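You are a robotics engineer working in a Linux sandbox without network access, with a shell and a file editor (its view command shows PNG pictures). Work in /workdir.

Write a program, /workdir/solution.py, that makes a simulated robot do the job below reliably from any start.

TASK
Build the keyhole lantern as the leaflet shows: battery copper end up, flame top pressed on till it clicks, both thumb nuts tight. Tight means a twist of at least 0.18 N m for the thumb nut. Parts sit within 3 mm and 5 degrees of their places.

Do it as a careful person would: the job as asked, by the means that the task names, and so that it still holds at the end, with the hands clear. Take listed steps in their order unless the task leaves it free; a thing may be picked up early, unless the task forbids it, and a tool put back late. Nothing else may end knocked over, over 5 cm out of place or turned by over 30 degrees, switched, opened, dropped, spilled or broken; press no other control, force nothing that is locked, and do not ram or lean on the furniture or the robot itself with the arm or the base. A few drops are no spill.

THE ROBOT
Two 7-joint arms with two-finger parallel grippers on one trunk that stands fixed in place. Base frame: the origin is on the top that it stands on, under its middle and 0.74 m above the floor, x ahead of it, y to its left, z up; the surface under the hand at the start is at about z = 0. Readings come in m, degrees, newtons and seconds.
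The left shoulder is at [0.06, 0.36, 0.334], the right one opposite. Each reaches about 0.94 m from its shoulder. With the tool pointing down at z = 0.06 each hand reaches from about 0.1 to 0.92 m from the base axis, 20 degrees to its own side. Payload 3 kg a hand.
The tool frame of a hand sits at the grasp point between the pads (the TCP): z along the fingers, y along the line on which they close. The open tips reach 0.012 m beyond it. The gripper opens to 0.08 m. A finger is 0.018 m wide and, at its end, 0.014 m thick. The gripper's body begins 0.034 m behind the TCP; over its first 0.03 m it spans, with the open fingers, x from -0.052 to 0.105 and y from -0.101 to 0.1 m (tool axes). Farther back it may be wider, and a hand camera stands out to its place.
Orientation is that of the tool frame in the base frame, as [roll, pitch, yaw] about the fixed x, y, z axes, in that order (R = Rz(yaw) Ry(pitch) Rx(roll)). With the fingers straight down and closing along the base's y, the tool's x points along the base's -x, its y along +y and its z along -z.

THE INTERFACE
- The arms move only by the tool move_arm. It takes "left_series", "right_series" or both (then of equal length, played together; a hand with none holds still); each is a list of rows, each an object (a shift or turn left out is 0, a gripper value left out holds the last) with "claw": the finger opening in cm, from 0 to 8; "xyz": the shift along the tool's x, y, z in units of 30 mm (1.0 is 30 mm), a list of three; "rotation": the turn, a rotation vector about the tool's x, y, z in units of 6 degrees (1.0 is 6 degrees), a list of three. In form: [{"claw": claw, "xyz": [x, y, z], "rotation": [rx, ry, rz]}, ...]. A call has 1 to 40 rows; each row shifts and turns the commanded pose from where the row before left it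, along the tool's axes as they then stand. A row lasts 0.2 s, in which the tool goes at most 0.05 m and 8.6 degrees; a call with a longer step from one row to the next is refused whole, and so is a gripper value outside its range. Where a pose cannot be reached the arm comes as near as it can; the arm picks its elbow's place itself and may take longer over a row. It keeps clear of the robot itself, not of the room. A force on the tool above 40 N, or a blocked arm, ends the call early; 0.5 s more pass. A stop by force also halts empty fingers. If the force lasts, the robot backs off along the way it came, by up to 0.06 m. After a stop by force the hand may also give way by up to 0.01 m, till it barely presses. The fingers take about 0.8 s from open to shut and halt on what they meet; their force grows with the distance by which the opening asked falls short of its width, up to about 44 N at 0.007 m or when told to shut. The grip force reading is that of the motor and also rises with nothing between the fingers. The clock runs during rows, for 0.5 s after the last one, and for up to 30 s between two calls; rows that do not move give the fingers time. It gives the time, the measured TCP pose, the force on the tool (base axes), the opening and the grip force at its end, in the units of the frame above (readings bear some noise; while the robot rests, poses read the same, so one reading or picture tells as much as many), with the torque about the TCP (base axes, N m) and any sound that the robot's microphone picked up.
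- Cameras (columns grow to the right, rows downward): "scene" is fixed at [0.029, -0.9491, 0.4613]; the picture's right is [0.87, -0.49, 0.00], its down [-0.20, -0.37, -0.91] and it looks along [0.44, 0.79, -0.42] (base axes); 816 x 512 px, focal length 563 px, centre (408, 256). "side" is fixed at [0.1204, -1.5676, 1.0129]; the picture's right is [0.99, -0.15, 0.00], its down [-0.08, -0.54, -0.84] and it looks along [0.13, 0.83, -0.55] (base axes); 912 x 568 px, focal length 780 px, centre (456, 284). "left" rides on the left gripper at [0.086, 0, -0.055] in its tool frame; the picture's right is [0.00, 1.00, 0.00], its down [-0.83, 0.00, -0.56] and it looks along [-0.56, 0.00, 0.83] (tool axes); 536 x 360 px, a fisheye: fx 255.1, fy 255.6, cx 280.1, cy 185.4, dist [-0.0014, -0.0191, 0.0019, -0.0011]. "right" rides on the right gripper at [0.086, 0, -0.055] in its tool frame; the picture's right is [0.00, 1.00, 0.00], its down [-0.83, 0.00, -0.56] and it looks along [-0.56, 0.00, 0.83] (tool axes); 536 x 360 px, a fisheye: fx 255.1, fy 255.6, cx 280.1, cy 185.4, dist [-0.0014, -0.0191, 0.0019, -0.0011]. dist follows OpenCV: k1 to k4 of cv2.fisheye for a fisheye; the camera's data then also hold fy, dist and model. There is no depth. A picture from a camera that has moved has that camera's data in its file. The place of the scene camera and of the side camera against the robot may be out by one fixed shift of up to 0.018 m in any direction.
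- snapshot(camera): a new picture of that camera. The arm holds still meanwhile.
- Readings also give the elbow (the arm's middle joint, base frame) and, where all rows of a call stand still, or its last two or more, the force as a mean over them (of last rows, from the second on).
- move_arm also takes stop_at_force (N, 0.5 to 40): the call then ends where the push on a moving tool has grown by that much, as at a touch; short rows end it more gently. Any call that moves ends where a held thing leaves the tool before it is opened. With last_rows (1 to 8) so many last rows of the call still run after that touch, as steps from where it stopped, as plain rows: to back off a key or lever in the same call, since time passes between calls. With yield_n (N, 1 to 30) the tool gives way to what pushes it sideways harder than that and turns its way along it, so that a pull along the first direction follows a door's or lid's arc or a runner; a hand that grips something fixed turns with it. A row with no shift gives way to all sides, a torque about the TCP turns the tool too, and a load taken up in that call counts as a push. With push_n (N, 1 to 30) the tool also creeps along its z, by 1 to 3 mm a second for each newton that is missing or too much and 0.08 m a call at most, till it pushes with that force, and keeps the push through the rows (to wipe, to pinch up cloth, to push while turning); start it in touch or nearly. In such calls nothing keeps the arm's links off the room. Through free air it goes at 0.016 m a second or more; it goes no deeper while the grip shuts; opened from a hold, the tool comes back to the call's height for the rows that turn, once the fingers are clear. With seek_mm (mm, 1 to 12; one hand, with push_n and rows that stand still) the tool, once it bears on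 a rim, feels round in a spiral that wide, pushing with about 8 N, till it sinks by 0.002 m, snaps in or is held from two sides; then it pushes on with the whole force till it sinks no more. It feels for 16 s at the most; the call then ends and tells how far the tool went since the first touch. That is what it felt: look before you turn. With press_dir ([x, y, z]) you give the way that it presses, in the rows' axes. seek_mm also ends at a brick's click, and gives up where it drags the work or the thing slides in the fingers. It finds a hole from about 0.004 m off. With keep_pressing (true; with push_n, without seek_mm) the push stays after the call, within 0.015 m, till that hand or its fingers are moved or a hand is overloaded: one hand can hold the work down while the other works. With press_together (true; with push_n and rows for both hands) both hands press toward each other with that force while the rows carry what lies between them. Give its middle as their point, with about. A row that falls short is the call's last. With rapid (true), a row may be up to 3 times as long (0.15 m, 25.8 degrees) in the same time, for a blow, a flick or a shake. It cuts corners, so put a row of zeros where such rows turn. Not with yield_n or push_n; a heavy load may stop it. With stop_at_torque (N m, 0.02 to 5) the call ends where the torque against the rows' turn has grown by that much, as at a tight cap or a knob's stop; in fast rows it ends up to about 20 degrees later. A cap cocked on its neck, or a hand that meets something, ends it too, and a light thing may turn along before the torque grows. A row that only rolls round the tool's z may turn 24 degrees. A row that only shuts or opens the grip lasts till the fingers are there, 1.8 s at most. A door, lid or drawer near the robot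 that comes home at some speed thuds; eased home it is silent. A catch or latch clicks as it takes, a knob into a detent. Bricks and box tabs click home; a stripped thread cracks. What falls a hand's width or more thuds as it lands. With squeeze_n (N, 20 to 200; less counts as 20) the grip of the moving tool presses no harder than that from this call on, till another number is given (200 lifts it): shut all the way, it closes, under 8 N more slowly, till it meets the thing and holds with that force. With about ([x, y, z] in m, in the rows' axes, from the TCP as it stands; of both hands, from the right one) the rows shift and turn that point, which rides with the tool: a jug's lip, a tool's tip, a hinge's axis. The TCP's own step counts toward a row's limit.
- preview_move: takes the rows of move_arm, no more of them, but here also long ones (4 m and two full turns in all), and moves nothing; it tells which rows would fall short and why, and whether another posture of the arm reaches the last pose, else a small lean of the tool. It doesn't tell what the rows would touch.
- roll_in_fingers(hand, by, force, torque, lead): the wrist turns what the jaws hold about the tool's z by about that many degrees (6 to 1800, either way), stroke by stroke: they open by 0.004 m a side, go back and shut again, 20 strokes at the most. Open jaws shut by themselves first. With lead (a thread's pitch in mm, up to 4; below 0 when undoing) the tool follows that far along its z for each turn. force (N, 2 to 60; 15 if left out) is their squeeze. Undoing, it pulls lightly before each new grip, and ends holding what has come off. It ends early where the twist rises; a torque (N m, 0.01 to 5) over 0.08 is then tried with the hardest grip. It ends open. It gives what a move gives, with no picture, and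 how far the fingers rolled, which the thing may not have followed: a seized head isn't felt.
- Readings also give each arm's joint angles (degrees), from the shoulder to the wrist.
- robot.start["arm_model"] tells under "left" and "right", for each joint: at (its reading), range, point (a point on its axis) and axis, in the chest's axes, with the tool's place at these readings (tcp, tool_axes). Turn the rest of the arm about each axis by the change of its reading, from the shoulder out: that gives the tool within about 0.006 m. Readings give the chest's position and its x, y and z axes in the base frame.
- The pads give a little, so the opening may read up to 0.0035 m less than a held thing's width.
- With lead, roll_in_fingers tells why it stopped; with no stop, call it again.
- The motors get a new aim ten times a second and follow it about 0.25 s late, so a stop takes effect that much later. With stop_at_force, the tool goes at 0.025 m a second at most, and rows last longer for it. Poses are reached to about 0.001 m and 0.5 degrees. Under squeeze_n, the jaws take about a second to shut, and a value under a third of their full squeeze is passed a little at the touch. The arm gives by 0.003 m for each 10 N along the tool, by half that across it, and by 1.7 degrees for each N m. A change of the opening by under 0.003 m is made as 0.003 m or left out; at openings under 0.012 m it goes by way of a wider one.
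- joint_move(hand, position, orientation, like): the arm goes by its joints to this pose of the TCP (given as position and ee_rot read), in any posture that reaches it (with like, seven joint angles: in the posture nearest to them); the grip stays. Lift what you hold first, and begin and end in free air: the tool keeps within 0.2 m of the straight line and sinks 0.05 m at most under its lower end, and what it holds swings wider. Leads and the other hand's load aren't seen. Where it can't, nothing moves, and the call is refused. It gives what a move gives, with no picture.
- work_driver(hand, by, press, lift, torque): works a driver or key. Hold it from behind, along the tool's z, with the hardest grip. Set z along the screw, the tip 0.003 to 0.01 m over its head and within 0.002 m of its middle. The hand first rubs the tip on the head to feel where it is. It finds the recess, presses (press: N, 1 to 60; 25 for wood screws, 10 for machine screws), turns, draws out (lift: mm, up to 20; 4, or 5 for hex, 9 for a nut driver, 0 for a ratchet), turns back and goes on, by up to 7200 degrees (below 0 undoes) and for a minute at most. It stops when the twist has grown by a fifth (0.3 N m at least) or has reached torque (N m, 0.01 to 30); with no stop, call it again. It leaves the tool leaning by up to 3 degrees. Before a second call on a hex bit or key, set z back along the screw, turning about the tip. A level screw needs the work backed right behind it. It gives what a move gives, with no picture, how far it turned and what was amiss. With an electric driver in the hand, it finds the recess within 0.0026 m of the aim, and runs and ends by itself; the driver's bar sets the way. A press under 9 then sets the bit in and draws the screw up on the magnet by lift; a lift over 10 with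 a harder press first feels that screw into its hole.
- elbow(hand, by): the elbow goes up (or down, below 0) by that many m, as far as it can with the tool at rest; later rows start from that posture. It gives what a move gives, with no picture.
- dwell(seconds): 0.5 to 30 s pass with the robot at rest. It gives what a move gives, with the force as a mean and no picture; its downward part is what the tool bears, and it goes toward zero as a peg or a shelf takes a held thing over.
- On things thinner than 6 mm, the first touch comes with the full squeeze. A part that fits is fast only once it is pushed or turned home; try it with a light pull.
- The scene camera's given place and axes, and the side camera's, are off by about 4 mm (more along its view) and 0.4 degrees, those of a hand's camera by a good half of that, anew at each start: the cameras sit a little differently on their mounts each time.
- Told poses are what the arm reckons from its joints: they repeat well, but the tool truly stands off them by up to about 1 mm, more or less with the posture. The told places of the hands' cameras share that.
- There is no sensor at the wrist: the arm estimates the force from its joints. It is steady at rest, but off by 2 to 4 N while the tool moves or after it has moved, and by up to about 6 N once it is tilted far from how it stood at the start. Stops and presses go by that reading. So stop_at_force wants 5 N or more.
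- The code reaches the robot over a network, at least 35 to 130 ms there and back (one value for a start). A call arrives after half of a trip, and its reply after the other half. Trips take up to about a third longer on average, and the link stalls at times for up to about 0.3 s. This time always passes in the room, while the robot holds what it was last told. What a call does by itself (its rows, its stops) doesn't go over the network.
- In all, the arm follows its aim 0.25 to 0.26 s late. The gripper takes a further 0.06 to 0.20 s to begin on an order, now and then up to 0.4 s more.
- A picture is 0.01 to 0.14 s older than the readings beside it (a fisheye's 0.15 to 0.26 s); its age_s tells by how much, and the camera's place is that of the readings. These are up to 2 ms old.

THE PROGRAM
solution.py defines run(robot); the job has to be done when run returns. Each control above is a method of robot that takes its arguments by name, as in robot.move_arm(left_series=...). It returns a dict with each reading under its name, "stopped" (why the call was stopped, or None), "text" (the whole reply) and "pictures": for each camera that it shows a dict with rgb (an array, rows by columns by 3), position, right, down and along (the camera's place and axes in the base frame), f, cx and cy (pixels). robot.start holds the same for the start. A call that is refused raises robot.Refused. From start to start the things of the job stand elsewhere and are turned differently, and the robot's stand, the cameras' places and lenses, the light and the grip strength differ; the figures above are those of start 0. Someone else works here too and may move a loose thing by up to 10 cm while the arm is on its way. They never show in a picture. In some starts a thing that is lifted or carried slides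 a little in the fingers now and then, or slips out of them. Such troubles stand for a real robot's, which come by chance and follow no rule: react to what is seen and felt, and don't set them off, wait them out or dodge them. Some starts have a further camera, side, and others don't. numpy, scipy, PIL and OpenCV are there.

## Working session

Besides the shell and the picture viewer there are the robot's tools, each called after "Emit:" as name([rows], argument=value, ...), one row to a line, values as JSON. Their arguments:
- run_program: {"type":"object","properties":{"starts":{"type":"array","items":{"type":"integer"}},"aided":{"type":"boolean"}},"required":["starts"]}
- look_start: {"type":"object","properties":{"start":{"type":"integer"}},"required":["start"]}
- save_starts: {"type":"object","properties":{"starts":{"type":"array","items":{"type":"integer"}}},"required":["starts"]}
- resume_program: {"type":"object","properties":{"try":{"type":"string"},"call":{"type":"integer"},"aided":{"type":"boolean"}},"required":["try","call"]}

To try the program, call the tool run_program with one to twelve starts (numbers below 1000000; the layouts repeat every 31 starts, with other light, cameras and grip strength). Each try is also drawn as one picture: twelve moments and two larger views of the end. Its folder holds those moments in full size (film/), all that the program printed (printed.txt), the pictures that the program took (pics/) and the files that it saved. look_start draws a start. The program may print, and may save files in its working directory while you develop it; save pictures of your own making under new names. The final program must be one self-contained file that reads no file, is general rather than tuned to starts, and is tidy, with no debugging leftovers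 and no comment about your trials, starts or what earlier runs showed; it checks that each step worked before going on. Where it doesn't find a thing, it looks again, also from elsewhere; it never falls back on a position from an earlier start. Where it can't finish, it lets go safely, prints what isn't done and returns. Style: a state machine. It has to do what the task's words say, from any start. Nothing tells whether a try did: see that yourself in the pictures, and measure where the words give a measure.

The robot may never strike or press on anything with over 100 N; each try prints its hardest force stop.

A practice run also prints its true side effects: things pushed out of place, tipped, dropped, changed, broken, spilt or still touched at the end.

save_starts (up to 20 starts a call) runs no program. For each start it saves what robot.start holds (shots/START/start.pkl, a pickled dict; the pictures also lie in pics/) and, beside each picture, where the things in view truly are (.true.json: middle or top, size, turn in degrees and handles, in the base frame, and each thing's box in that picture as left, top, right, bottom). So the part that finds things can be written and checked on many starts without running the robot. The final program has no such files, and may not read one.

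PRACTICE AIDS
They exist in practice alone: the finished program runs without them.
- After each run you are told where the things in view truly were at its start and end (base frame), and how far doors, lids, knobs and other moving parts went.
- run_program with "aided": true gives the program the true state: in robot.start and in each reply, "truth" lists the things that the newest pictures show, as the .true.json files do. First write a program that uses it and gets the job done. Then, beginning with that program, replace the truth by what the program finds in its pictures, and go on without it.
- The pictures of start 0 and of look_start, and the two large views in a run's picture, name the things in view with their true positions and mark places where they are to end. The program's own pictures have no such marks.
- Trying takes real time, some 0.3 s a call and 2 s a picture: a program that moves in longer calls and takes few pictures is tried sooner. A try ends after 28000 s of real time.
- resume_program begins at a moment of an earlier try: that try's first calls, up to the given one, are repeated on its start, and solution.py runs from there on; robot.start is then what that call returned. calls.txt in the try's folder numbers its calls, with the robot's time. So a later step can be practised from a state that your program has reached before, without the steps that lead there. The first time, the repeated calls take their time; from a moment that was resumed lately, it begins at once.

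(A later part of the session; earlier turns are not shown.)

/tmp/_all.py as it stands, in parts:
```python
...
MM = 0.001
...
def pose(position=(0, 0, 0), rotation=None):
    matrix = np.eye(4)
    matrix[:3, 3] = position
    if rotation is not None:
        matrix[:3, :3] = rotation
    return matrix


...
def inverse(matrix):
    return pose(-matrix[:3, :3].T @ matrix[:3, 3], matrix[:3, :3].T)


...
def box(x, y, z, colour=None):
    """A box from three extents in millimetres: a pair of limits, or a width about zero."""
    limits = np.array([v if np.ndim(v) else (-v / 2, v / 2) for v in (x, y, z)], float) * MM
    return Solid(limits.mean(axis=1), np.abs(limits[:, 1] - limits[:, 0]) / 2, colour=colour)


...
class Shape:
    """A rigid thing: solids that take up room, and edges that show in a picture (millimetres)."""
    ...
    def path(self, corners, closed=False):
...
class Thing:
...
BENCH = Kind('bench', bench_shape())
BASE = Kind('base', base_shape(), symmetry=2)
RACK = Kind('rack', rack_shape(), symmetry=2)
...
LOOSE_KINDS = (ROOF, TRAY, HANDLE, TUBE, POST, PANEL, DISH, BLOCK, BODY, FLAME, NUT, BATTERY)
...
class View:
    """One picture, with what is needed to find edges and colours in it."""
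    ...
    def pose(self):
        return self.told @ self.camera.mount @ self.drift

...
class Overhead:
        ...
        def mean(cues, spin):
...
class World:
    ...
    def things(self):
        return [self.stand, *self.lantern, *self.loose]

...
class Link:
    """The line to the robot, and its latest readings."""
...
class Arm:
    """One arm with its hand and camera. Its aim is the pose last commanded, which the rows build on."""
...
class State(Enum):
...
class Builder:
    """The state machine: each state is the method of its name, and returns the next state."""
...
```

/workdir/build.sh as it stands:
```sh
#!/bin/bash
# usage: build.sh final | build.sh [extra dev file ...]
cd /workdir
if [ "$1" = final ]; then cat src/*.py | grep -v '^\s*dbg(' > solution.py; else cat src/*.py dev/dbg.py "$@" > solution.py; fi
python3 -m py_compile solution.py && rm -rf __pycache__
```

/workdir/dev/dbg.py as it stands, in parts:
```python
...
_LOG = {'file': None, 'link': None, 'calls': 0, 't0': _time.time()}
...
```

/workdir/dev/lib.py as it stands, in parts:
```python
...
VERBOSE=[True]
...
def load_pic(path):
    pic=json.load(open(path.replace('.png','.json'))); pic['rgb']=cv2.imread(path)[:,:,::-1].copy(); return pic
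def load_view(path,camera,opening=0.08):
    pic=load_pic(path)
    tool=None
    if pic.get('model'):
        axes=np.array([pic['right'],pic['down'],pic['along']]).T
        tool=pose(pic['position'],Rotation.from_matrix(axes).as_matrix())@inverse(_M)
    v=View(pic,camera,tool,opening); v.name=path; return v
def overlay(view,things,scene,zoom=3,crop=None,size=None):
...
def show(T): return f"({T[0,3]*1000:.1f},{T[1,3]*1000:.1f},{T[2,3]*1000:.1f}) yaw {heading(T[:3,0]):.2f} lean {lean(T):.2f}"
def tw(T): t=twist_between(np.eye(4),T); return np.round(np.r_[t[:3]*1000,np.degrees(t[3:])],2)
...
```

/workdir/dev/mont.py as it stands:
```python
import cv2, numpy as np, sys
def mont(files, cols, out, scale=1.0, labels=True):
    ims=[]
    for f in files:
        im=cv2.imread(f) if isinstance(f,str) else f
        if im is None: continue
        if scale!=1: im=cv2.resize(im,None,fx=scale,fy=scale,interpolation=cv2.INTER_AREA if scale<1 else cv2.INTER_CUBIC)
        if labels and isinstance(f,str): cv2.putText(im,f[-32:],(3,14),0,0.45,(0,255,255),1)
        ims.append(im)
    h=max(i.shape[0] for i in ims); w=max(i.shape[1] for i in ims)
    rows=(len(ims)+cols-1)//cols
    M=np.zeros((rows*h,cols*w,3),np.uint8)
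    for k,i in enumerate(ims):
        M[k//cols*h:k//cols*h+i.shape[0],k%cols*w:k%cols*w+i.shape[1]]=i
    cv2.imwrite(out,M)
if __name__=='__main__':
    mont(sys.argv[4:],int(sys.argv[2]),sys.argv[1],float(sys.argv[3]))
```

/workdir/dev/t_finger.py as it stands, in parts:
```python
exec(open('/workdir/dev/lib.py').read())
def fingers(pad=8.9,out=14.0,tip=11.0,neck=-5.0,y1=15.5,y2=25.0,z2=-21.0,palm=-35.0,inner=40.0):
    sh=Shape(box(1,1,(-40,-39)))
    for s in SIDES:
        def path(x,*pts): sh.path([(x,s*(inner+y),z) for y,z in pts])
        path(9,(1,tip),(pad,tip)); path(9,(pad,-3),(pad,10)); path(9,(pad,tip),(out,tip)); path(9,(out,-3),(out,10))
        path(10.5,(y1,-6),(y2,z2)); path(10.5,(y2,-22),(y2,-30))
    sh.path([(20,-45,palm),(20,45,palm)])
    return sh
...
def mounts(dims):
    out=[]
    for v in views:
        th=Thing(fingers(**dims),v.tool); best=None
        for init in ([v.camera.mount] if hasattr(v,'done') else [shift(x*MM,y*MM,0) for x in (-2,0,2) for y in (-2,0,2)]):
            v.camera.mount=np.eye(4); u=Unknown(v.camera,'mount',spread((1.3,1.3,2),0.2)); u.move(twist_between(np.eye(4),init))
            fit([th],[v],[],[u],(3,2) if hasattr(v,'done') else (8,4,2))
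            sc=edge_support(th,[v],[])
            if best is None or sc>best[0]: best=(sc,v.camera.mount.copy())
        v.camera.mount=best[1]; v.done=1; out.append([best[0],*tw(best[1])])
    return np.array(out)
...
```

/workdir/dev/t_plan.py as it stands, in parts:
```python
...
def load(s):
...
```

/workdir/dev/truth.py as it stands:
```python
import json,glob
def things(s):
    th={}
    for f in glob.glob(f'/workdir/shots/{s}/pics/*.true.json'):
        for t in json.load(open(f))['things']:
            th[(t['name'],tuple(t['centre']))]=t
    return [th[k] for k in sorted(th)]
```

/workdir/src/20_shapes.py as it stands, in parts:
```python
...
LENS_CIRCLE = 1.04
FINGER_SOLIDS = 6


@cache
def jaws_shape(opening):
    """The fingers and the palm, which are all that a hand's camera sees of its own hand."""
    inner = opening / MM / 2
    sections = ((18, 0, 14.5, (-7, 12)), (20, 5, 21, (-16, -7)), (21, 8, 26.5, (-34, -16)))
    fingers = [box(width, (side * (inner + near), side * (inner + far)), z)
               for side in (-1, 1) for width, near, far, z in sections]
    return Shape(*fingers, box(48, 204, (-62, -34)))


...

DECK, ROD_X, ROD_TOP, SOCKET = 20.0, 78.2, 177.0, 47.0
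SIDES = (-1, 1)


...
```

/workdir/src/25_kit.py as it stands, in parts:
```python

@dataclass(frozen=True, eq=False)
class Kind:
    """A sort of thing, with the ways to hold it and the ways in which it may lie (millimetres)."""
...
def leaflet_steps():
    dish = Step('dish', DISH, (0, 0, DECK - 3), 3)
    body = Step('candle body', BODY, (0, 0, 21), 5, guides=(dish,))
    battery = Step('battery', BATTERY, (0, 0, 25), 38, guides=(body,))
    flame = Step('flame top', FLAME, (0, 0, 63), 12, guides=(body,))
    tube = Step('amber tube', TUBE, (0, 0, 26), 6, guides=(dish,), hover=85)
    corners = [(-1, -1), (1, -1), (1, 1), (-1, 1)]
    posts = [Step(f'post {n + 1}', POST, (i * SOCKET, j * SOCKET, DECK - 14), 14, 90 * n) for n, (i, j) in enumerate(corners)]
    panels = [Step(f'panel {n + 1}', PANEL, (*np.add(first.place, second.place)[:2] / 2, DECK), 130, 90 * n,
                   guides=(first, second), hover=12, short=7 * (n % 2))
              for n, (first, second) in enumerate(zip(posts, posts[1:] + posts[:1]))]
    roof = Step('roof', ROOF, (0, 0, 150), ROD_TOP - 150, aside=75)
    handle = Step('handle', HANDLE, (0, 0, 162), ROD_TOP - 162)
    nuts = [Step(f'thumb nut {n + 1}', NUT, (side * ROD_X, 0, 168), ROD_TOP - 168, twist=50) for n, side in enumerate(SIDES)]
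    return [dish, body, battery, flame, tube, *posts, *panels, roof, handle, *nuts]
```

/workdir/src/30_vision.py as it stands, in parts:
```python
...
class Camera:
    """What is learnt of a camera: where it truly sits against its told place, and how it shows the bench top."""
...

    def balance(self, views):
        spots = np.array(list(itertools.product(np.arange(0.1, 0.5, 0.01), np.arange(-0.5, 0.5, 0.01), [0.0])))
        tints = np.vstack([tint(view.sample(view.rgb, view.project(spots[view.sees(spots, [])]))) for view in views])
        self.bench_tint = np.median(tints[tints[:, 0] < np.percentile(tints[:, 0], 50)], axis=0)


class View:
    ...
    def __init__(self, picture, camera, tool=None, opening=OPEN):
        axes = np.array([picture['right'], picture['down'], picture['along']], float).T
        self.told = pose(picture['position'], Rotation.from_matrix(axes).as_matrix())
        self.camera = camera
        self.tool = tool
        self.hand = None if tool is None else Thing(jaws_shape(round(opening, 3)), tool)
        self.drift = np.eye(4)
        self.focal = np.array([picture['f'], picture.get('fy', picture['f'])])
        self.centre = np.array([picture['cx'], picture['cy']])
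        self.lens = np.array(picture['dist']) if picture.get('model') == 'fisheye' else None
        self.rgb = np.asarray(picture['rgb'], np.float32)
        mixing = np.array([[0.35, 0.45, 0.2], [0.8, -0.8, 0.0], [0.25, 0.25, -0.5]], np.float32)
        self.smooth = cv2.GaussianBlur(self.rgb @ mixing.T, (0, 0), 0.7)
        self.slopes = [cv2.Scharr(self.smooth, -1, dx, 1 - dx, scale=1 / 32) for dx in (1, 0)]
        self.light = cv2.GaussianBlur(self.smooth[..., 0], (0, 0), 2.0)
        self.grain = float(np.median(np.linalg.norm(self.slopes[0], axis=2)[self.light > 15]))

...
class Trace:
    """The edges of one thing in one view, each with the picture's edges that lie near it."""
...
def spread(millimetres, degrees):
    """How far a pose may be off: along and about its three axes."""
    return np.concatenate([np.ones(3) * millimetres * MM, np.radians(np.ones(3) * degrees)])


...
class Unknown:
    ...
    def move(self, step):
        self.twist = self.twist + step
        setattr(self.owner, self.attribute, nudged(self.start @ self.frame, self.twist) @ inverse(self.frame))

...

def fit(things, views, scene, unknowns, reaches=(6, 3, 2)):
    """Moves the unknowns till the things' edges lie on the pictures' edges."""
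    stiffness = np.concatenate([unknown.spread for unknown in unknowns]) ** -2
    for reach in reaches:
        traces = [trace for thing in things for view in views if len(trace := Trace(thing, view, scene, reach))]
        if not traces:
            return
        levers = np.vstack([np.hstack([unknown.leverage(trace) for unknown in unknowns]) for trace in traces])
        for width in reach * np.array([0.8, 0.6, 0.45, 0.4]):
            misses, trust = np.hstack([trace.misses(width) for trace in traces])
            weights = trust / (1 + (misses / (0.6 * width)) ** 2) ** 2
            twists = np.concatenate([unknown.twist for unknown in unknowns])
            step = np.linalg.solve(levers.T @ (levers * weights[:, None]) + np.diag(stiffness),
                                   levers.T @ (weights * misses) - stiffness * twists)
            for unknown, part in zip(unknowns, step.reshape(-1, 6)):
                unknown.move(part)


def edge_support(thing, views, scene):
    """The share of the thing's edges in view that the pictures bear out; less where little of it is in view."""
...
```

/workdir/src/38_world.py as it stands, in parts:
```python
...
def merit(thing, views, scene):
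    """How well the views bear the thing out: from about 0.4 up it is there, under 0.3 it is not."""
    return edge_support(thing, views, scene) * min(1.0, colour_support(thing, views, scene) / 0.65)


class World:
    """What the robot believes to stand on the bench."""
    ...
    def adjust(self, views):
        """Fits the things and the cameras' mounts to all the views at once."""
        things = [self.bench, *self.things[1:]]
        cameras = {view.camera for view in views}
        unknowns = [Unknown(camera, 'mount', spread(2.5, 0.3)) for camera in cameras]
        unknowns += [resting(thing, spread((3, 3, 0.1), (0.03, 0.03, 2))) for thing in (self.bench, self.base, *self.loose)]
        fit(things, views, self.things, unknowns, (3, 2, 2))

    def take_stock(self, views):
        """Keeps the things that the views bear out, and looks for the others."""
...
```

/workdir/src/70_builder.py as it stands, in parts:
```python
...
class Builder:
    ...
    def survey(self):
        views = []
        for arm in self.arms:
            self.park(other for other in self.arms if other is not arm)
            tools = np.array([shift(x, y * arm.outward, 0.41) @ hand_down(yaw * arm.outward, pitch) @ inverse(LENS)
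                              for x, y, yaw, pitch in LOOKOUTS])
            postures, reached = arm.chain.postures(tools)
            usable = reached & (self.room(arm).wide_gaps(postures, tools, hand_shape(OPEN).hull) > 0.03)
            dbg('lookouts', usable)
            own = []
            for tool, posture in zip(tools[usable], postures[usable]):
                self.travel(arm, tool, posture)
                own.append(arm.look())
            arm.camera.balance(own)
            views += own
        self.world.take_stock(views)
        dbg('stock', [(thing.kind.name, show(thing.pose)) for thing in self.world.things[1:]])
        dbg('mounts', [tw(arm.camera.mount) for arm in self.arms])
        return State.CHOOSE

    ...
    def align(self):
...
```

View /tmp/o.png

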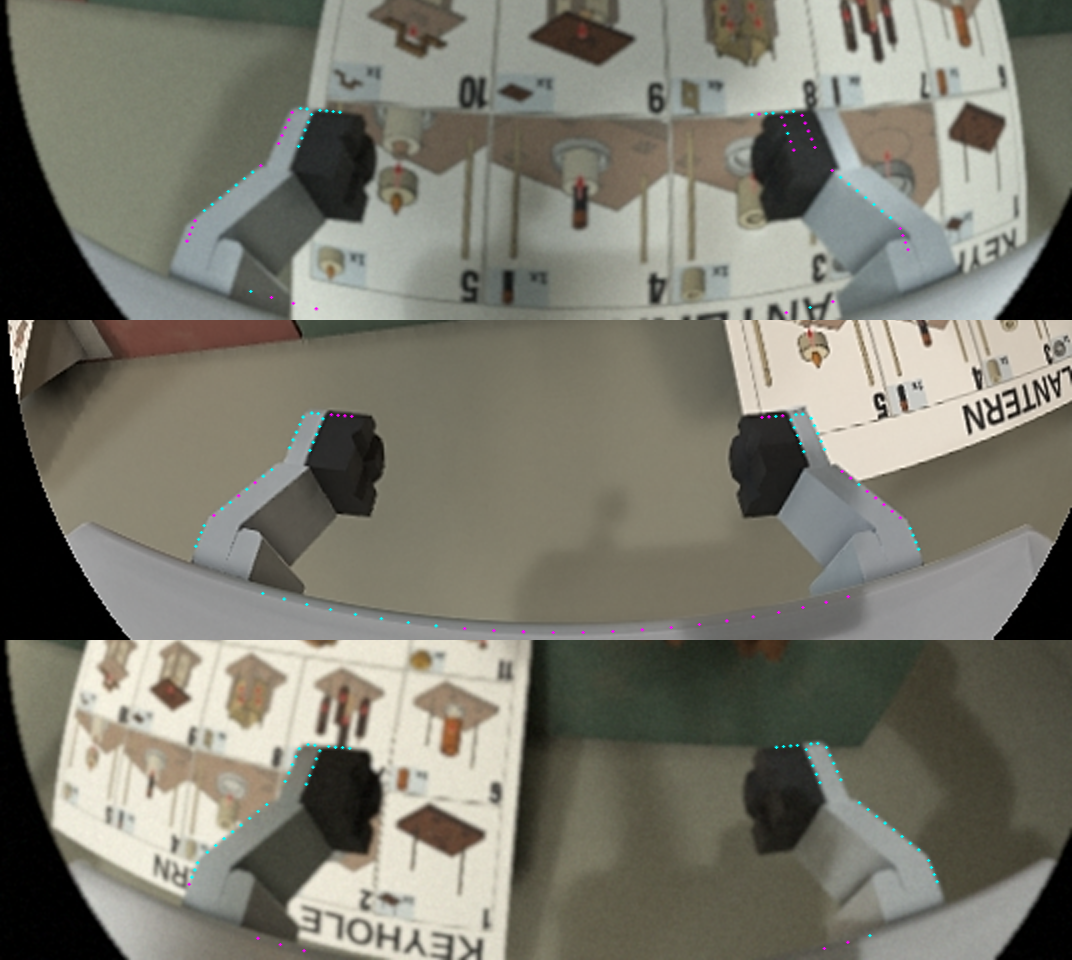

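```bash
cd /workdir && sed -i 's/^    sh.path(\[(20,-45,palm).*$//; s/free=\[.*$/free=["pad","out","tip","y1","y2"]/; s/\[shift(x\*MM,y\*MM,0) for x in (-2,0,2) for y in (-2,0,2)\]/[shift(x*MM,y*MM,z*MM) for x in (-2,0,2) for y in (-2,0,2) for z in (-4,0,4)]/; s/^dims=dict(pad.*/dims=dict(pad=9.06,out=13.97,tip=9.2,y1=13.6,y2=24.9,z2=-22.7)/; s/spread((1.3,1.3,2),0.2)/spread((1.2,1.2,2.2),0.25)/g; s/(out,10))/(out,8))/; s/(pad,10))/(pad,8))/; s/(y2,-22),(y2,-30)/(y2,-23),(y2,-31)/' dev/t_finger.py && time python3 dev/t_finger.py | tail -2
```

```text
score [0.7  0.75 0.86 0.95] mean [-0.05  0.05  0.11  0.    0.01  0.03] sd [1.1  1.11 2.54 0.07 0.1  0.08] 62
{'pad': 9.19, 'out': 14.1, 'tip': 9.25, 'y1': 13.7, 'y2': 25.05, 'z2': -22.7} [0.13 0.14 0.09 0.18 0.17]
real	0m24.693s
user	0m24.383s
sys	0m0.480s
```

```bash
cd /workdir && python3 - <<'E'
import re
def sub(path, old, new, count=1):
    s=open(path).read(); assert old in s, (path, old); open(path,'w').write(s.replace(old,new,count))
sub('src/20_shapes.py', '''    return Shape(*fingers, box(48, 204, (-62, -34)))
''','''    shape = Shape(*fingers, box(48, 204, (-62, -34)))
    lines = ((9, (1, 9.25), (14.1, 9.25)), (9, (9.2, -3), (9.2, 8)), (9, (14.1, -3), (14.1, 8)),
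             (10.5, (13.7, -6), (25.05, -22.7)), (10.5, (25.05, -23), (25.05, -29)))
    for side, (x, *ends) in itertools.product(SIDES, lines):
        shape.path([(x, side * (inner + y), z) for y, z in ends])
    return shape
''')
sub('src/20_shapes.py','FINGER_SOLIDS = 6\n','FINGER_SOLIDS = 6\nSIDES = (-1, 1)\n')
sub('src/20_shapes.py','SOCKET = 20.0, 78.2, 177.0, 47.0\nSIDES = (-1, 1)\n','SOCKET = 22.0, 78.0, 177.0, 47.0\n')
sub('src/30_vision.py','''    def balance(self, views):
''','''    def align(self, views):
        """Finds the mount from where the pictures show the fingers."""
        found = []
        for offset in itertools.product((-2, 0, 2), (-2, 0, 2), (-4, 0, 4)):
            self.mount = np.eye(4)
            unknown = Unknown(self, 'mount', MOUNTING)
            unknown.move(np.array([*offset, 0, 0, 0]) * MM)
            fit([], views, [], [unknown], (6, 3, 2), fingers=True)
            found.append((sum(edge_support(view.hand, [view], []) for view in views), self.mount))
        self.mount = max(found, key=lambda pair: pair[0])[1]

    def balance(self, views):
''')
sub('src/30_vision.py','''def fit(things, views, scene, unknowns, reaches=(6, 3, 2)):
    """Moves the unknowns till the things' edges lie on the pictures' edges."""''','''def fit(things, views, scene, unknowns, reaches=(6, 3, 2), fingers=False):
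    """Moves the unknowns till the edges of the things, and of the fingers if asked, lie on the pictures' edges."""''')
sub('src/30_vision.py','''[trace for thing in things for view in views if len(trace := Trace(thing, view, scene, reach))]
        if not traces:
            return
        levers''','''[trace for view in views for thing in [*things, *[view.hand] * fingers]
                  if len(trace := Trace(thing, view, scene, reach))]
        if not traces:
            return
        levers''')
sub('src/30_vision.py','''@dataclass
class Unknown:''','''MOUNTING = spread((1.2, 1.2, 2.4), 0.25)


@dataclass
class Unknown:''')
sub('src/38_world.py',"Unknown(camera, 'mount', spread(2.5, 0.3))","Unknown(camera, 'mount', MOUNTING)")
sub('src/38_world.py',"fit(things, views, self.things, unknowns, (3, 2, 2))","fit(things, views, self.things, unknowns, (3, 2, 2), fingers=True)")
sub('src/70_builder.py',"            arm.camera.balance(own)\n","            arm.camera.align(own)\n            arm.camera.balance(own)\n")
sub('src/30_vision.py',"jaws_shape(round(opening, 3))","jaws_shape(round(opening, 4))")
sub('src/25_kit.py',"(0, 0, DECK - 3), 3)","(0, 0, 18), 4)")
sub('src/25_kit.py',"(0, 0, 21), 5,","(0, 0, 22), 6,")
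sub('src/25_kit.py',"(0, 0, 25), 38,","(0, 0, 26), 38,")
sub('src/25_kit.py',"(0, 0, 63), 12,","(0, 0, 64), 13,")
sub('src/25_kit.py',"(0, 0, 26), 6,","(0, 0, 28), 5,")
sub('src/25_kit.py',"(0, 0, 150), ROD_TOP - 150","(0, 0, 152), ROD_TOP - 152")
sub('src/25_kit.py',"(0, 0, 162), ROD_TOP - 162","(0, 0, 164), ROD_TOP - 164")
sub('src/25_kit.py',"0, 168), ROD_TOP - 168","0, 170), ROD_TOP - 170")
E
cat > /tmp/t.py <<'E'
exec(open('/workdir/dev/lib.py').read())
import pickle
VERBOSE[0]=False
for s in map(int,sys.argv[1:]):
    views=[]; cams=[]
    for side in ('left','right'):
        cam=Camera(); own=[load_view(f,cam) for f in sorted(glob.glob(f'runs/007_start{s}/pics/*_{side}.png'))[1:]]
        t=time.time(); cam.align(own); print(s,side,tw(cam.mount),round(time.time()-t,1),round(np.mean([edge_support(v.hand,[v],[]) for v in own]),2)); cam.balance(own); views+=own; cams.append(cam)
    w=World(); w.take_stock(views)
    print('   ',[tw(c.mount) for c in cams],show(w.base.pose),round(merit(w.base,views,w.things),2),len(w.loose))
E
python3 /tmp/t.py 3 6; cat dev/world.py; sed -n 1,12p runs/011_start3/calls.txt; grep mounts runs/011_start3/log.txt; cat runs/011_start3/pics/008_left.json
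```

```text
3 left [-0.07 -0.16  3.29 -0.02 -0.06 -0.02] 1.4 0.93
3 right [-0.96  2.88 -0.97 -0.05 -0.07 -0.14] 1.6 0.93
    [array([ 0.04, -0.08,  3.01, -0.04, -0.13, -0.08]), array([-1.89,  2.76, -0.48, -0.1 ,  0.4 , -0.29])] (340.5,135.3,-0.7) yaw 76.45 lean 0.02 0.75 20
6 left [-0.95 -0.74 -0.59 -0.   -0.12 -0.03] 1.7 0.9
6 right [-0.22  0.89 -0.91  0.1  -0.06 -0.15] 1.6 0.87
    [array([-1.17, -0.56, -1.21, -0.04,  0.  , -0.15]), array([-0.63,  0.79, -0.83,  0.03,  0.17, -0.22])] (313.6,4.0,-0.3) yaw 90.49 lean 0.01 0.73 20
from lib import *
KINDS=dict(dish=DISH,body=BODY,battery=BATTERY,flame=FLAME,tube=TUBE,post=POST,panel=PANEL,roof=ROOF,handle=HANDLE,nut=NUT)
def truth_things(s):
    out=[]
    for t in true_things(s%31):
        k=[KINDS[k] for k in KINDS if k in t['name']][0]
        out.append(Thing(k.shape,shift(t['centre'][0],t['centre'][1],t['foot_top_z'][0])@turn('z',t['yaw']),k))
    return out
def survey_views(d,n=10):
    cl,cr=Camera(),Camera()
    V=[load_view(f,cl if 'left' in f else cr) for f in sorted(glob.glob(f'{d}/pics/*t.png'),key=lambda f:int(f.split('/')[-1].split('_')[0])) if '/000_' not in f][:n]
    for c in (cl,cr): c.balance([v for v in V if v.camera is c])
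    return V,cl,cr
1 1.4 s move_arm
2 3.8 s move_arm
3 5.8 s joint_move
4 7.9 s joint_move
5 9.6 s joint_move
6 10.6 s dwell
7 10.7 s snapshot
8 12.2 s joint_move
9 13.3 s dwell
10 13.3 s snapshot
11 15.6 s joint_move
12 17.7 s joint_move
[40 52s] mounts [array([ 1.13,  0.56,  3.26,  0.01, -0.24, -0.07]), array([-0.33,  3.4 , -0.33, -0.  ,  0.23, -0.29])]
{"position": [0.2694, 0.5002, 0.4097], "right": [-0.3421, 0.9397, -0.0006], "down": [0.937, 0.3411, 0.0759], "along": [0.0715, 0.0254, -0.9971], "f": 255.1, "cx": 280.1, "cy": 185.4, "fy": 255.6, "dist": [-0.0014, -0.0191, 0.0019, -0.0011], "model": "fisheye", "age_s": 0.214}
```

```bash
cd /workdir && cat > /tmp/t.py <<'E'
exec(open('/workdir/dev/lib.py').read())
import pickle
out=[]
for s in range(31):
    st=pickle.load(open(f'shots/{s}/start.pkl','rb'))
    for side in ('left','right'):
        T=pose(st[f'{side}_position'],Rotation.from_euler('xyz',st[f'{side}_ee_rot'],degrees=True).as_matrix())
        p=st['pictures'][side]; v=View(p,Camera())
        out.append([*tw(inverse(_M)@inverse(T)@v.told),p['f'],p['cx'],p['cy']])
out=np.array(out); print(out.mean(0).round(2),out.std(0).round(2)); print(st['left_ee_rot'],st['left_position'],st['pictures']['left']['right'],st['pictures']['left']['position'])
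E
python3 /tmp/t.py
```

```text
[ -0.23  -0.04  -0.03   0.04  -0.01  -0.   255.1  280.1  185.4 ] [0.29 0.29 0.29 0.06 0.05 0.05 0.   0.   0.  ]
[179.9, 0.1, 179.9] [0.5415, 0.2941, 0.3518] [0.0016 1.     0.0013] [0.4559 0.2945 0.406 ]
```

```bash
cd /workdir && cat >> dev/dbg.py <<'E'

import pickle as _pickle
_DUMP = {'records': [], 'pending': None, 'builder': None}
_init = Builder.__init__
def _remember(self, robot):
    _init(self, robot); _DUMP['builder'] = self
Builder.__init__ = _remember
_look = Arm.look
def _looked(self):
    _flush()
    view = _look(self)
    _DUMP['pending'] = dict(call=_LOG['calls'], side=self.side, tool=view.tool, opening=self.opening, told=view.told, joints=self.joints, truth=_LOG.get('truth'), state=_LOG.get('state'), view=view)
    return view
Arm.look = _looked
def _flush():
    rec, b = _DUMP['pending'], _DUMP['builder']
    if rec is None: return
    _DUMP['pending'] = None
    view = rec.pop('view')
    rec.update(mount=view.camera.mount, drift=view.drift, tint=view.camera.bench_tint, things=[(id(t), t.kind.name, t.pose.copy()) for t in [b.world.bench, *b.world.things[1:]] if t])
    if b.plan: rec.update(part=(id(b.plan.part), b.plan.part.kind.name, b.plan.part.pose.copy()), grip=b.plan.grip, goal=b.plan.goal.name)
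    _DUMP['records'].append(rec)
    _pickle.dump(_DUMP['records'], open('looks.pkl', 'wb'))
_call2 = Link.call
def _flushed(self, control, **kw):
    _flush()
    return _call2(self, control, **kw)
Link.call = _flushed
_dbg = dbg
def dbg(*a):
    if a and isinstance(a[0], str) and a[0] in State.__members__: _LOG['state'] = a[0]
    _dbg(*a)
E
cat > dev/log.sh <<'E'
#!/bin/bash
# usage: log.sh runs/NNN_startS [pattern]
grep -v '\] search\|\] rack (\|route\|\] stock\|lookouts\|fixtures' $1/log.txt | grep -Ev '\] [A-Z]+ [a-z ]*$' | grep -E "${2:-.}" | sed 's/  */ /g; s/\[ /[/g; s/ \]/]/g' | cut -c1-${W:-220}
E
./build.sh
```

```text
(no output)
```

Emit:
run_program(starts=[6], aided=true)

```text
start 6: the program ran to its end; ended at 333 s after 259 calls; force stops 0; side effects: ln shade is still touched; picture: runs/012_start6/film.png
truly, at the start (base frame, m): grooved post middle [0.392, 0.371, 0.084], turned -95.0 degrees; lantern panel middle [0.357, 0.234, 0.072], turned -95.0 degrees; grooved post middle [0.471, 0.364, 0.084], turned -95.0 degrees; lantern panel middle [0.398, 0.231, 0.072], turned -95.0 degrees; grooved post middle [0.386, 0.311, 0.084], turned -95.0 degrees; lantern panel middle [0.44, 0.227, 0.072], turned -95.0 degrees; grooved post middle [0.466, 0.304, 0.084], turned -95.0 degrees; lantern panel middle [0.482, 0.223, 0.072], turned -95.0 degrees; candle dish middle [0.161, 0.069, 0.008], turned 37.0 degrees; candle body middle [0.147, -0.244, 0.021], turned 149.0 degrees; battery middle [0.336, -0.227, 0.025], turned 105.0 degrees; amber tube middle [0.135, -0.02, 0.049], turned -90.0 degrees; lantern roof middle [0.462, -0.413, 0.015], turned 37.0 degrees; lantern handle middle [0.452, -0.042, 0.027], turned 96.0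 degrees; flame top middle [0.208, -0.203, 0.02], turned -1.0 degrees; thumb nut middle [0.293, -0.333, 0.009], turned -82.0 degrees
truly, at the end (base frame, m): grooved post middle [0.392, 0.371, 0.084], turned -95.0 degrees; lantern panel middle [0.357, 0.234, 0.072], turned -95.0 degrees; grooved post middle [0.471, 0.364, 0.084], turned -95.0 degrees; lantern panel middle [0.398, 0.231, 0.072], turned -95.0 degrees; grooved post middle [0.386, 0.311, 0.084], turned -95.0 degrees; lantern panel middle [0.44, 0.227, 0.072], turned -95.0 degrees; grooved post middle [0.466, 0.304, 0.084], turned -95.0 degrees; lantern panel middle [0.482, 0.223, 0.072], turned -95.0 degrees; candle dish middle [0.314, 0.005, 0.026], turned 83.0 degrees; candle body middle [0.314, 0.005, 0.043], turned 149.0 degrees; amber tube middle [0.313, 0.004, 0.082], turned -44.0 degrees; lantern roof middle [0.462, -0.413, 0.015], turned 37.0 degrees; lantern handle middle [0.452, -0.042, 0.027], turned 96.0 degrees; flame top middle [0.318, -0.001, 0.09], turned -138.0 degrees; thumb nut middle [0.293, -0.333, 0.009], turned -82.0 degrees; thumb nut middle [0.245, -0.127, 0.009], turned 65.0 degrees
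insert: the amber tube does not go in
```

```bash
cd /workdir && W=170 bash dev/log.sh runs/012_start6 | tail -45
```

```text
[130 184s] checked [-0.64 -0.19 0.01 -0.05 -0.29 0.] 0.67 TRUE-est [0.3 1.1 0.3] yaw 268.6 tilt 0 z [0.022, 0.064]
[131 186s] plan battery left (335.2,-227.5,52.1) yaw 0.0 lean 180.0 3.1
[136 197s] located [0.12 -0.18 -0.17 -0. -0. -0.] 0.83 TRUE-est [1. 0.3 -0.1] yaw 285.0 tilt 0 z [0.0, 0.051]
[143 204s] located [-0.07 -0.15 0.57 -0. -0. 0.] 0.62 TRUE-est [0.9 0.2 -0.7] yaw 285.0 tilt 0 z [0.0, 0.051]
[148 209s] width 0.0132 27.8 [0.6 -2. -0.8]
[150 210s] gripped [0.3 -0.23 0.53 -0.2 0.2 -0.] probe [-0.06 -0.06 0.01 0.04 0.05 -0.] 0.59 TRUE-est [0.9 0.3 -0.7] yaw -75.0 tilt 0 z [0.0, 0.051]
[151 213s] place (313.5,3.8,78.2) yaw 45.4 lean 179.8 1.7
[156 218s] held [-0.3 0.1 -0.24 0.02 -0.24 0.] 0.42 TRUE-est [1.2 0.9 -0.4] yaw 284.5 tilt 0 z [0.086, 0.136]
[156 218s] drift [-0.19 -0.28 -0.27] [0.02 -0.01 0.01] [array([0. , 0.1, 0. , -0. , 0. , -0.])]
[163 224s] held [0.4 -0.33 -0.03 0.05 0.3 0.] 0.47 TRUE-est [1. 0.9 -0.3] yaw 284.5 tilt 0 z [0.066, 0.117]
[163 224s] drift [-0.12 -0.38 -0.34] [0.02 -0.01 0.01] [array([-0. , 0.1, 0. , -0. , 0. , -0.])]
[167 227s] aligned [0.01 0.42 -0.53 -0.12 -0.33 -0.14]
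[168 230s] stopped: stopped in row 11 (left hand): the force on the tool changed by as much as was asked; the commanded pose now l
[170 231s] inserted True 0.5 [0. -0.2 0.5] [-0.55 0.7 -0.53 -0.12 -0.33 -0.14] probe [-0.15 0.11 0.03 -0. 0.08 0.] 0.49 TRUE-est [0.1 0.4 -0.7] yaw 284.4 tilt 0 z [0.026,
[174 235s] drift [-0.21 -0.17 -0.52] [0. 0.02 0.04] []
[174 235s] checked [0.49 0.26 0.41 -0.08 0.11 0.] 0.51 TRUE-est [0.4 0.4 -0.3] yaw 284.6 tilt 0 z [0.026, 0.077]
[175 238s] plan flame top left (207.6,-203.2,17.4) yaw 75.0 lean 165.0 2.4
[180 245s] located [-1.02 0.48 -0.43 -0. -0. -0.] 0.72 TRUE-est [-0.4 -0.6 1.9] yaw 104.0 tilt 0 z [0.0, 0.04]
[187 252s] located [0.27 0.12 -0.3 -0. -0. -0.] 0.58 TRUE-est [-0.4 -0.3 2.2] yaw 104.0 tilt 0 z [0.0, 0.04]
[192 257s] width 0.0348 27.9 [0.3 -0.7 1.3]
[194 258s] gripped [0.31 -0.43 0.65 -0.17 0.29 0.11] probe [-1.95 0. -0.07 -0. 0.89 0.] 0.66 TRUE-est [0.1 -0.3 2.2] yaw 104.0 tilt 0 z [0.0, 0.04]
[195 261s] place (313.8,4.3,82.3) yaw -59.6 lean 164.7 1.1
[200 268s] held [-1.88 0.11 0.01 -0. 1.17 0.] 0.69 TRUE-est [1.5 -1.8 1.7] yaw -256.5 tilt 0 z [0.1, 0.14]
[200 268s] drift [-0.32 -0.6 -0.4] [-0.01 -0.02 -0.03] [array([0.1, -0.1, 0. , 0. , 0. , -0.])]
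[207 274s] held [-0.38 0.16 0.16 -0. 0.4 -0.] 0.73 TRUE-est [1.8 -1.9 1.6] yaw -256.5 tilt 1 z [0.08, 0.121]
[207 274s] drift [-0.14 -0.67 -0.63] [-0.02 -0.03 -0.03] [array([0. , -0.1, 0. , 0. , -0. , -0.])]
[211 278s] aligned [0.82 0.09 -0.09 -0.19 -0.06 -0.05]
[212 280s] stopped: stopped in row 6 (left hand): the force on the tool changed by as much as was asked; the commanded pose now li
[214 281s] inserted True 10.1 [0.6 0.6 1.8] [-1.6 -0.15 -10.12 -0.06 -0.06 0.04] probe [-0. -0.16 0.01 0. 0.12 0.] 0.74 TRUE-est [1.1 -1.6 1.6] yaw -256.4 tilt 2 z [0.075
[215 283s] pressed 1.3 [1.8 -1.1 24.8] {'stopped': None, 'time_s': 283.4, 'chest position': [0.0002, -0.0001, 0.3341], 'chest axes': [[1.0, 0.0, 0.0003], [0.0, 1.0, 0.000
[219 288s] drift [-0.55 -0.73 -0.38] [-0.03 -0.03 -0.03] []
[219 288s] checked [0.29 0.09 0.31 0.06 -0.02 -0.] 0.43 TRUE-est [5.2 -7.2 7.] yaw -258.4 tilt 26 z [0.063, 0.117]
[220 290s] plan amber tube left (134.2,-20.7,90.3) yaw 0.0 lean 180.0 1.3
[225 298s] located [-1.19 -0.15 0.87 0. -0. 0.] 0.91 TRUE-est [-0.4 0.5 -1.2] yaw 90.0 tilt 0 z [0.0, 0.098]
[232 305s] located [0.19 -0.13 -0.51 0. -0.01 -0.02] 0.78 TRUE-est [-0.2 0.4 -0.7] yaw -270.0 tilt 0 z [0.0, 0.098]
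[237 310s] width 0.0513 28.1 [0.4 0.1 0.6]
[239 311s] gripped [-0.27 0.67 0.03 0.1 0.1 0.] probe [0.22 0.14 -0.19 -0.05 -0.06 -0.] 0.85 TRUE-est [-0.2 -0.2 -0.7] yaw 90.0 tilt 0 z [0.0, 0.098]
[240 314s] place (313.6,3.4,117.7) yaw 45.4 lean 179.9 0.1
[245 318s] held [0.39 -0.14 -0.22 0.02 -0.22 0.] 0.85 TRUE-est [-0.7 -0.1 -0.7] yaw 90.4 tilt 0 z [0.117, 0.215]
[245 318s] drift [-0.19 -0.17 0.07] [-0.04 0.01 0.02] [array([0.1, 0.5, -0. , -0. , 0. , 0.])]
[252 326s] held [-0.07 0.09 -0. 0. 0.02 0.] 0.87 TRUE-est [0.2 0.4 -1.] yaw 90.4 tilt 0 z [0.035, 0.133]
[252 326s] drift [-0.29 -0.18 -0.23] [0.01 -0. 0.02] [array([0.2, 0.3, -0. , -0. , 0. , -0.])]
[256 330s] aligned [0.11 -0.07 0. -0.08 0.09 -0.14]
[257 331s] stopped: stopped in row 3 (left hand): the force on the tool changed by as much as was asked; the commanded pose now li
[259 332s] inserted True 6.0 [1. -0.5 -0.9] [-0.65 -0.14 -6. -0.08 0.09 -0.14] probe [-0.16 0.22 -0.24 0. -0.05 0.] 0.86 TRUE-est [-0.5 0.1 -0.9] yaw 90.4 tilt 0 z [0.033
```

```bash
cd /workdir && cat > dev/looks.py <<'E'
exec(open('/workdir/dev/lib.py').read())
import pickle
KIND={k.name:k for k in (BENCH,BASE,RACK,*LOOSE_KINDS)}
def load_looks(d):
    recs=pickle.load(open(f'{d}/looks.pkl','rb'))
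    fs=[f for f in sorted(glob.glob(f'{d}/pics/*t.png'),key=lambda f:int(f.split('/')[-1].split('_')[0]))]
    pos=np.array([json.load(open(f.replace('.png','.json')))['position'] for f in fs])
    cams={'left':Camera(),'right':Camera()}; k=0
    for r in recs:
        k+=1+next(i for i in range(len(fs)-k-1) if np.abs(pos[k+1+i]-r['told'][:3,3]).max()<1e-6)
        c=cams[r['side']]; c.mount=r['mount']; c.bench_tint=r['tint']
        v=View(load_pic(fs[k]),c,r['tool'],r['opening']); v.name=fs[k]; v.drift=r['drift']; r['view']=v
        r['scene']={i:Thing(KIND[n].shape,T,KIND[n]) for i,n,T in r['things']}
        if 'part' in r:
            i,n,T=r['part']; r['held']=i not in r['scene']
            if r['held']: r['scene'][i]=Thing(KIND[n].shape,r['tool']@r['grip'],KIND[n])
            r['thing']=r['scene'][i]
    return recs,cams
def tiles(ims,cols,size):
    out=np.zeros((-(-len(ims)//cols)*size,cols*size,3),np.uint8)
    for i,im in enumerate(ims):
        im=im[:size,:size]; out[i//cols*size:i//cols*size+im.shape[0],i%cols*size:i%cols*size+im.shape[1]]=im
    cv2.imwrite('/tmp/o.png',out)
def crop(r,size=400,margin=15,things=None,dots=True,gain=1.0):
    v=r['view']; th=things or [r['thing']]
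    keep=v.rgb; v.rgb=np.clip(keep*gain,0,255)
    if dots: im=overlay(v,th,list(r['scene'].values()),crop=margin,size=size)
    else: im=overlay(v,[Thing(Shape(*t.shape.solids),t.pose) for t in th],[],crop=margin,size=size)
    v.rgb=keep
    cv2.putText(im,f"{r['call']} {r['state']}",(4,14),0,0.5,(0,255,255)); return im
E
cat > /tmp/t.py <<'E'
exec(open('/workdir/dev/looks.py').read())
recs,cams=load_looks('runs/012_start6')
print(np.array([tw(inverse(_M)@inverse(r['tool'])@r['told']) for r in recs if r['side']=='left']).std(0).round(2),np.array([tw(inverse(_M)@inverse(r['tool'])@r['told']) for r in recs if r['side']=='left']).mean(0).round(2))
rs=[r for r in recs if 'part' in r and r['part'][1]=='flame top']
tiles([crop(r,400,22) for r in rs]+[crop(rs[1],400,22,dots=False)],4,400)
E
python3 /tmp/t.py
```

```text
[0.16 0.15 0.13 0.06 0.07 0.06] [ 0.   -0.29  0.21 -0.02 -0.05  0.05]
```

View /tmp/o.png

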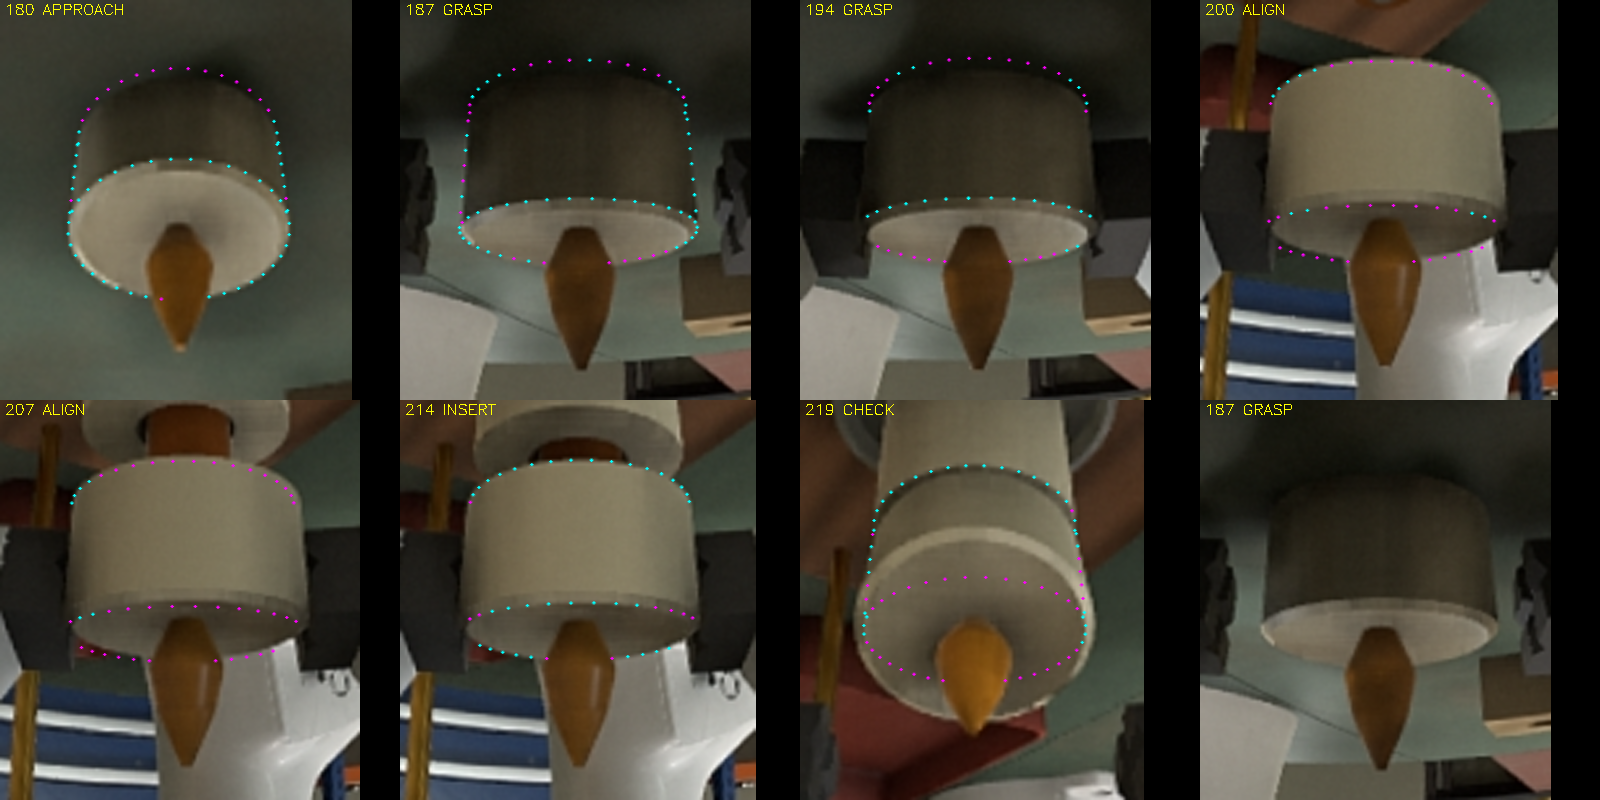

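```bash
cd /workdir && cat > /tmp/t.py <<'E'
exec(open('/workdir/dev/looks.py').read())
recs,cams=load_looks('runs/012_start6')
ims=[]
for name,idx in (('dish',(0,3)),('candle body',(0,4)),('battery',(0,3)),('amber tube',(0,4))):
    rs=[r for r in recs if 'part' in r and r['part'][1]==name]
    ims+=[crop(rs[i],400,8,gain=1.4) for i in idx]
tiles(ims,4,400)
E
python3 /tmp/t.py
```

```text
(no output)
```

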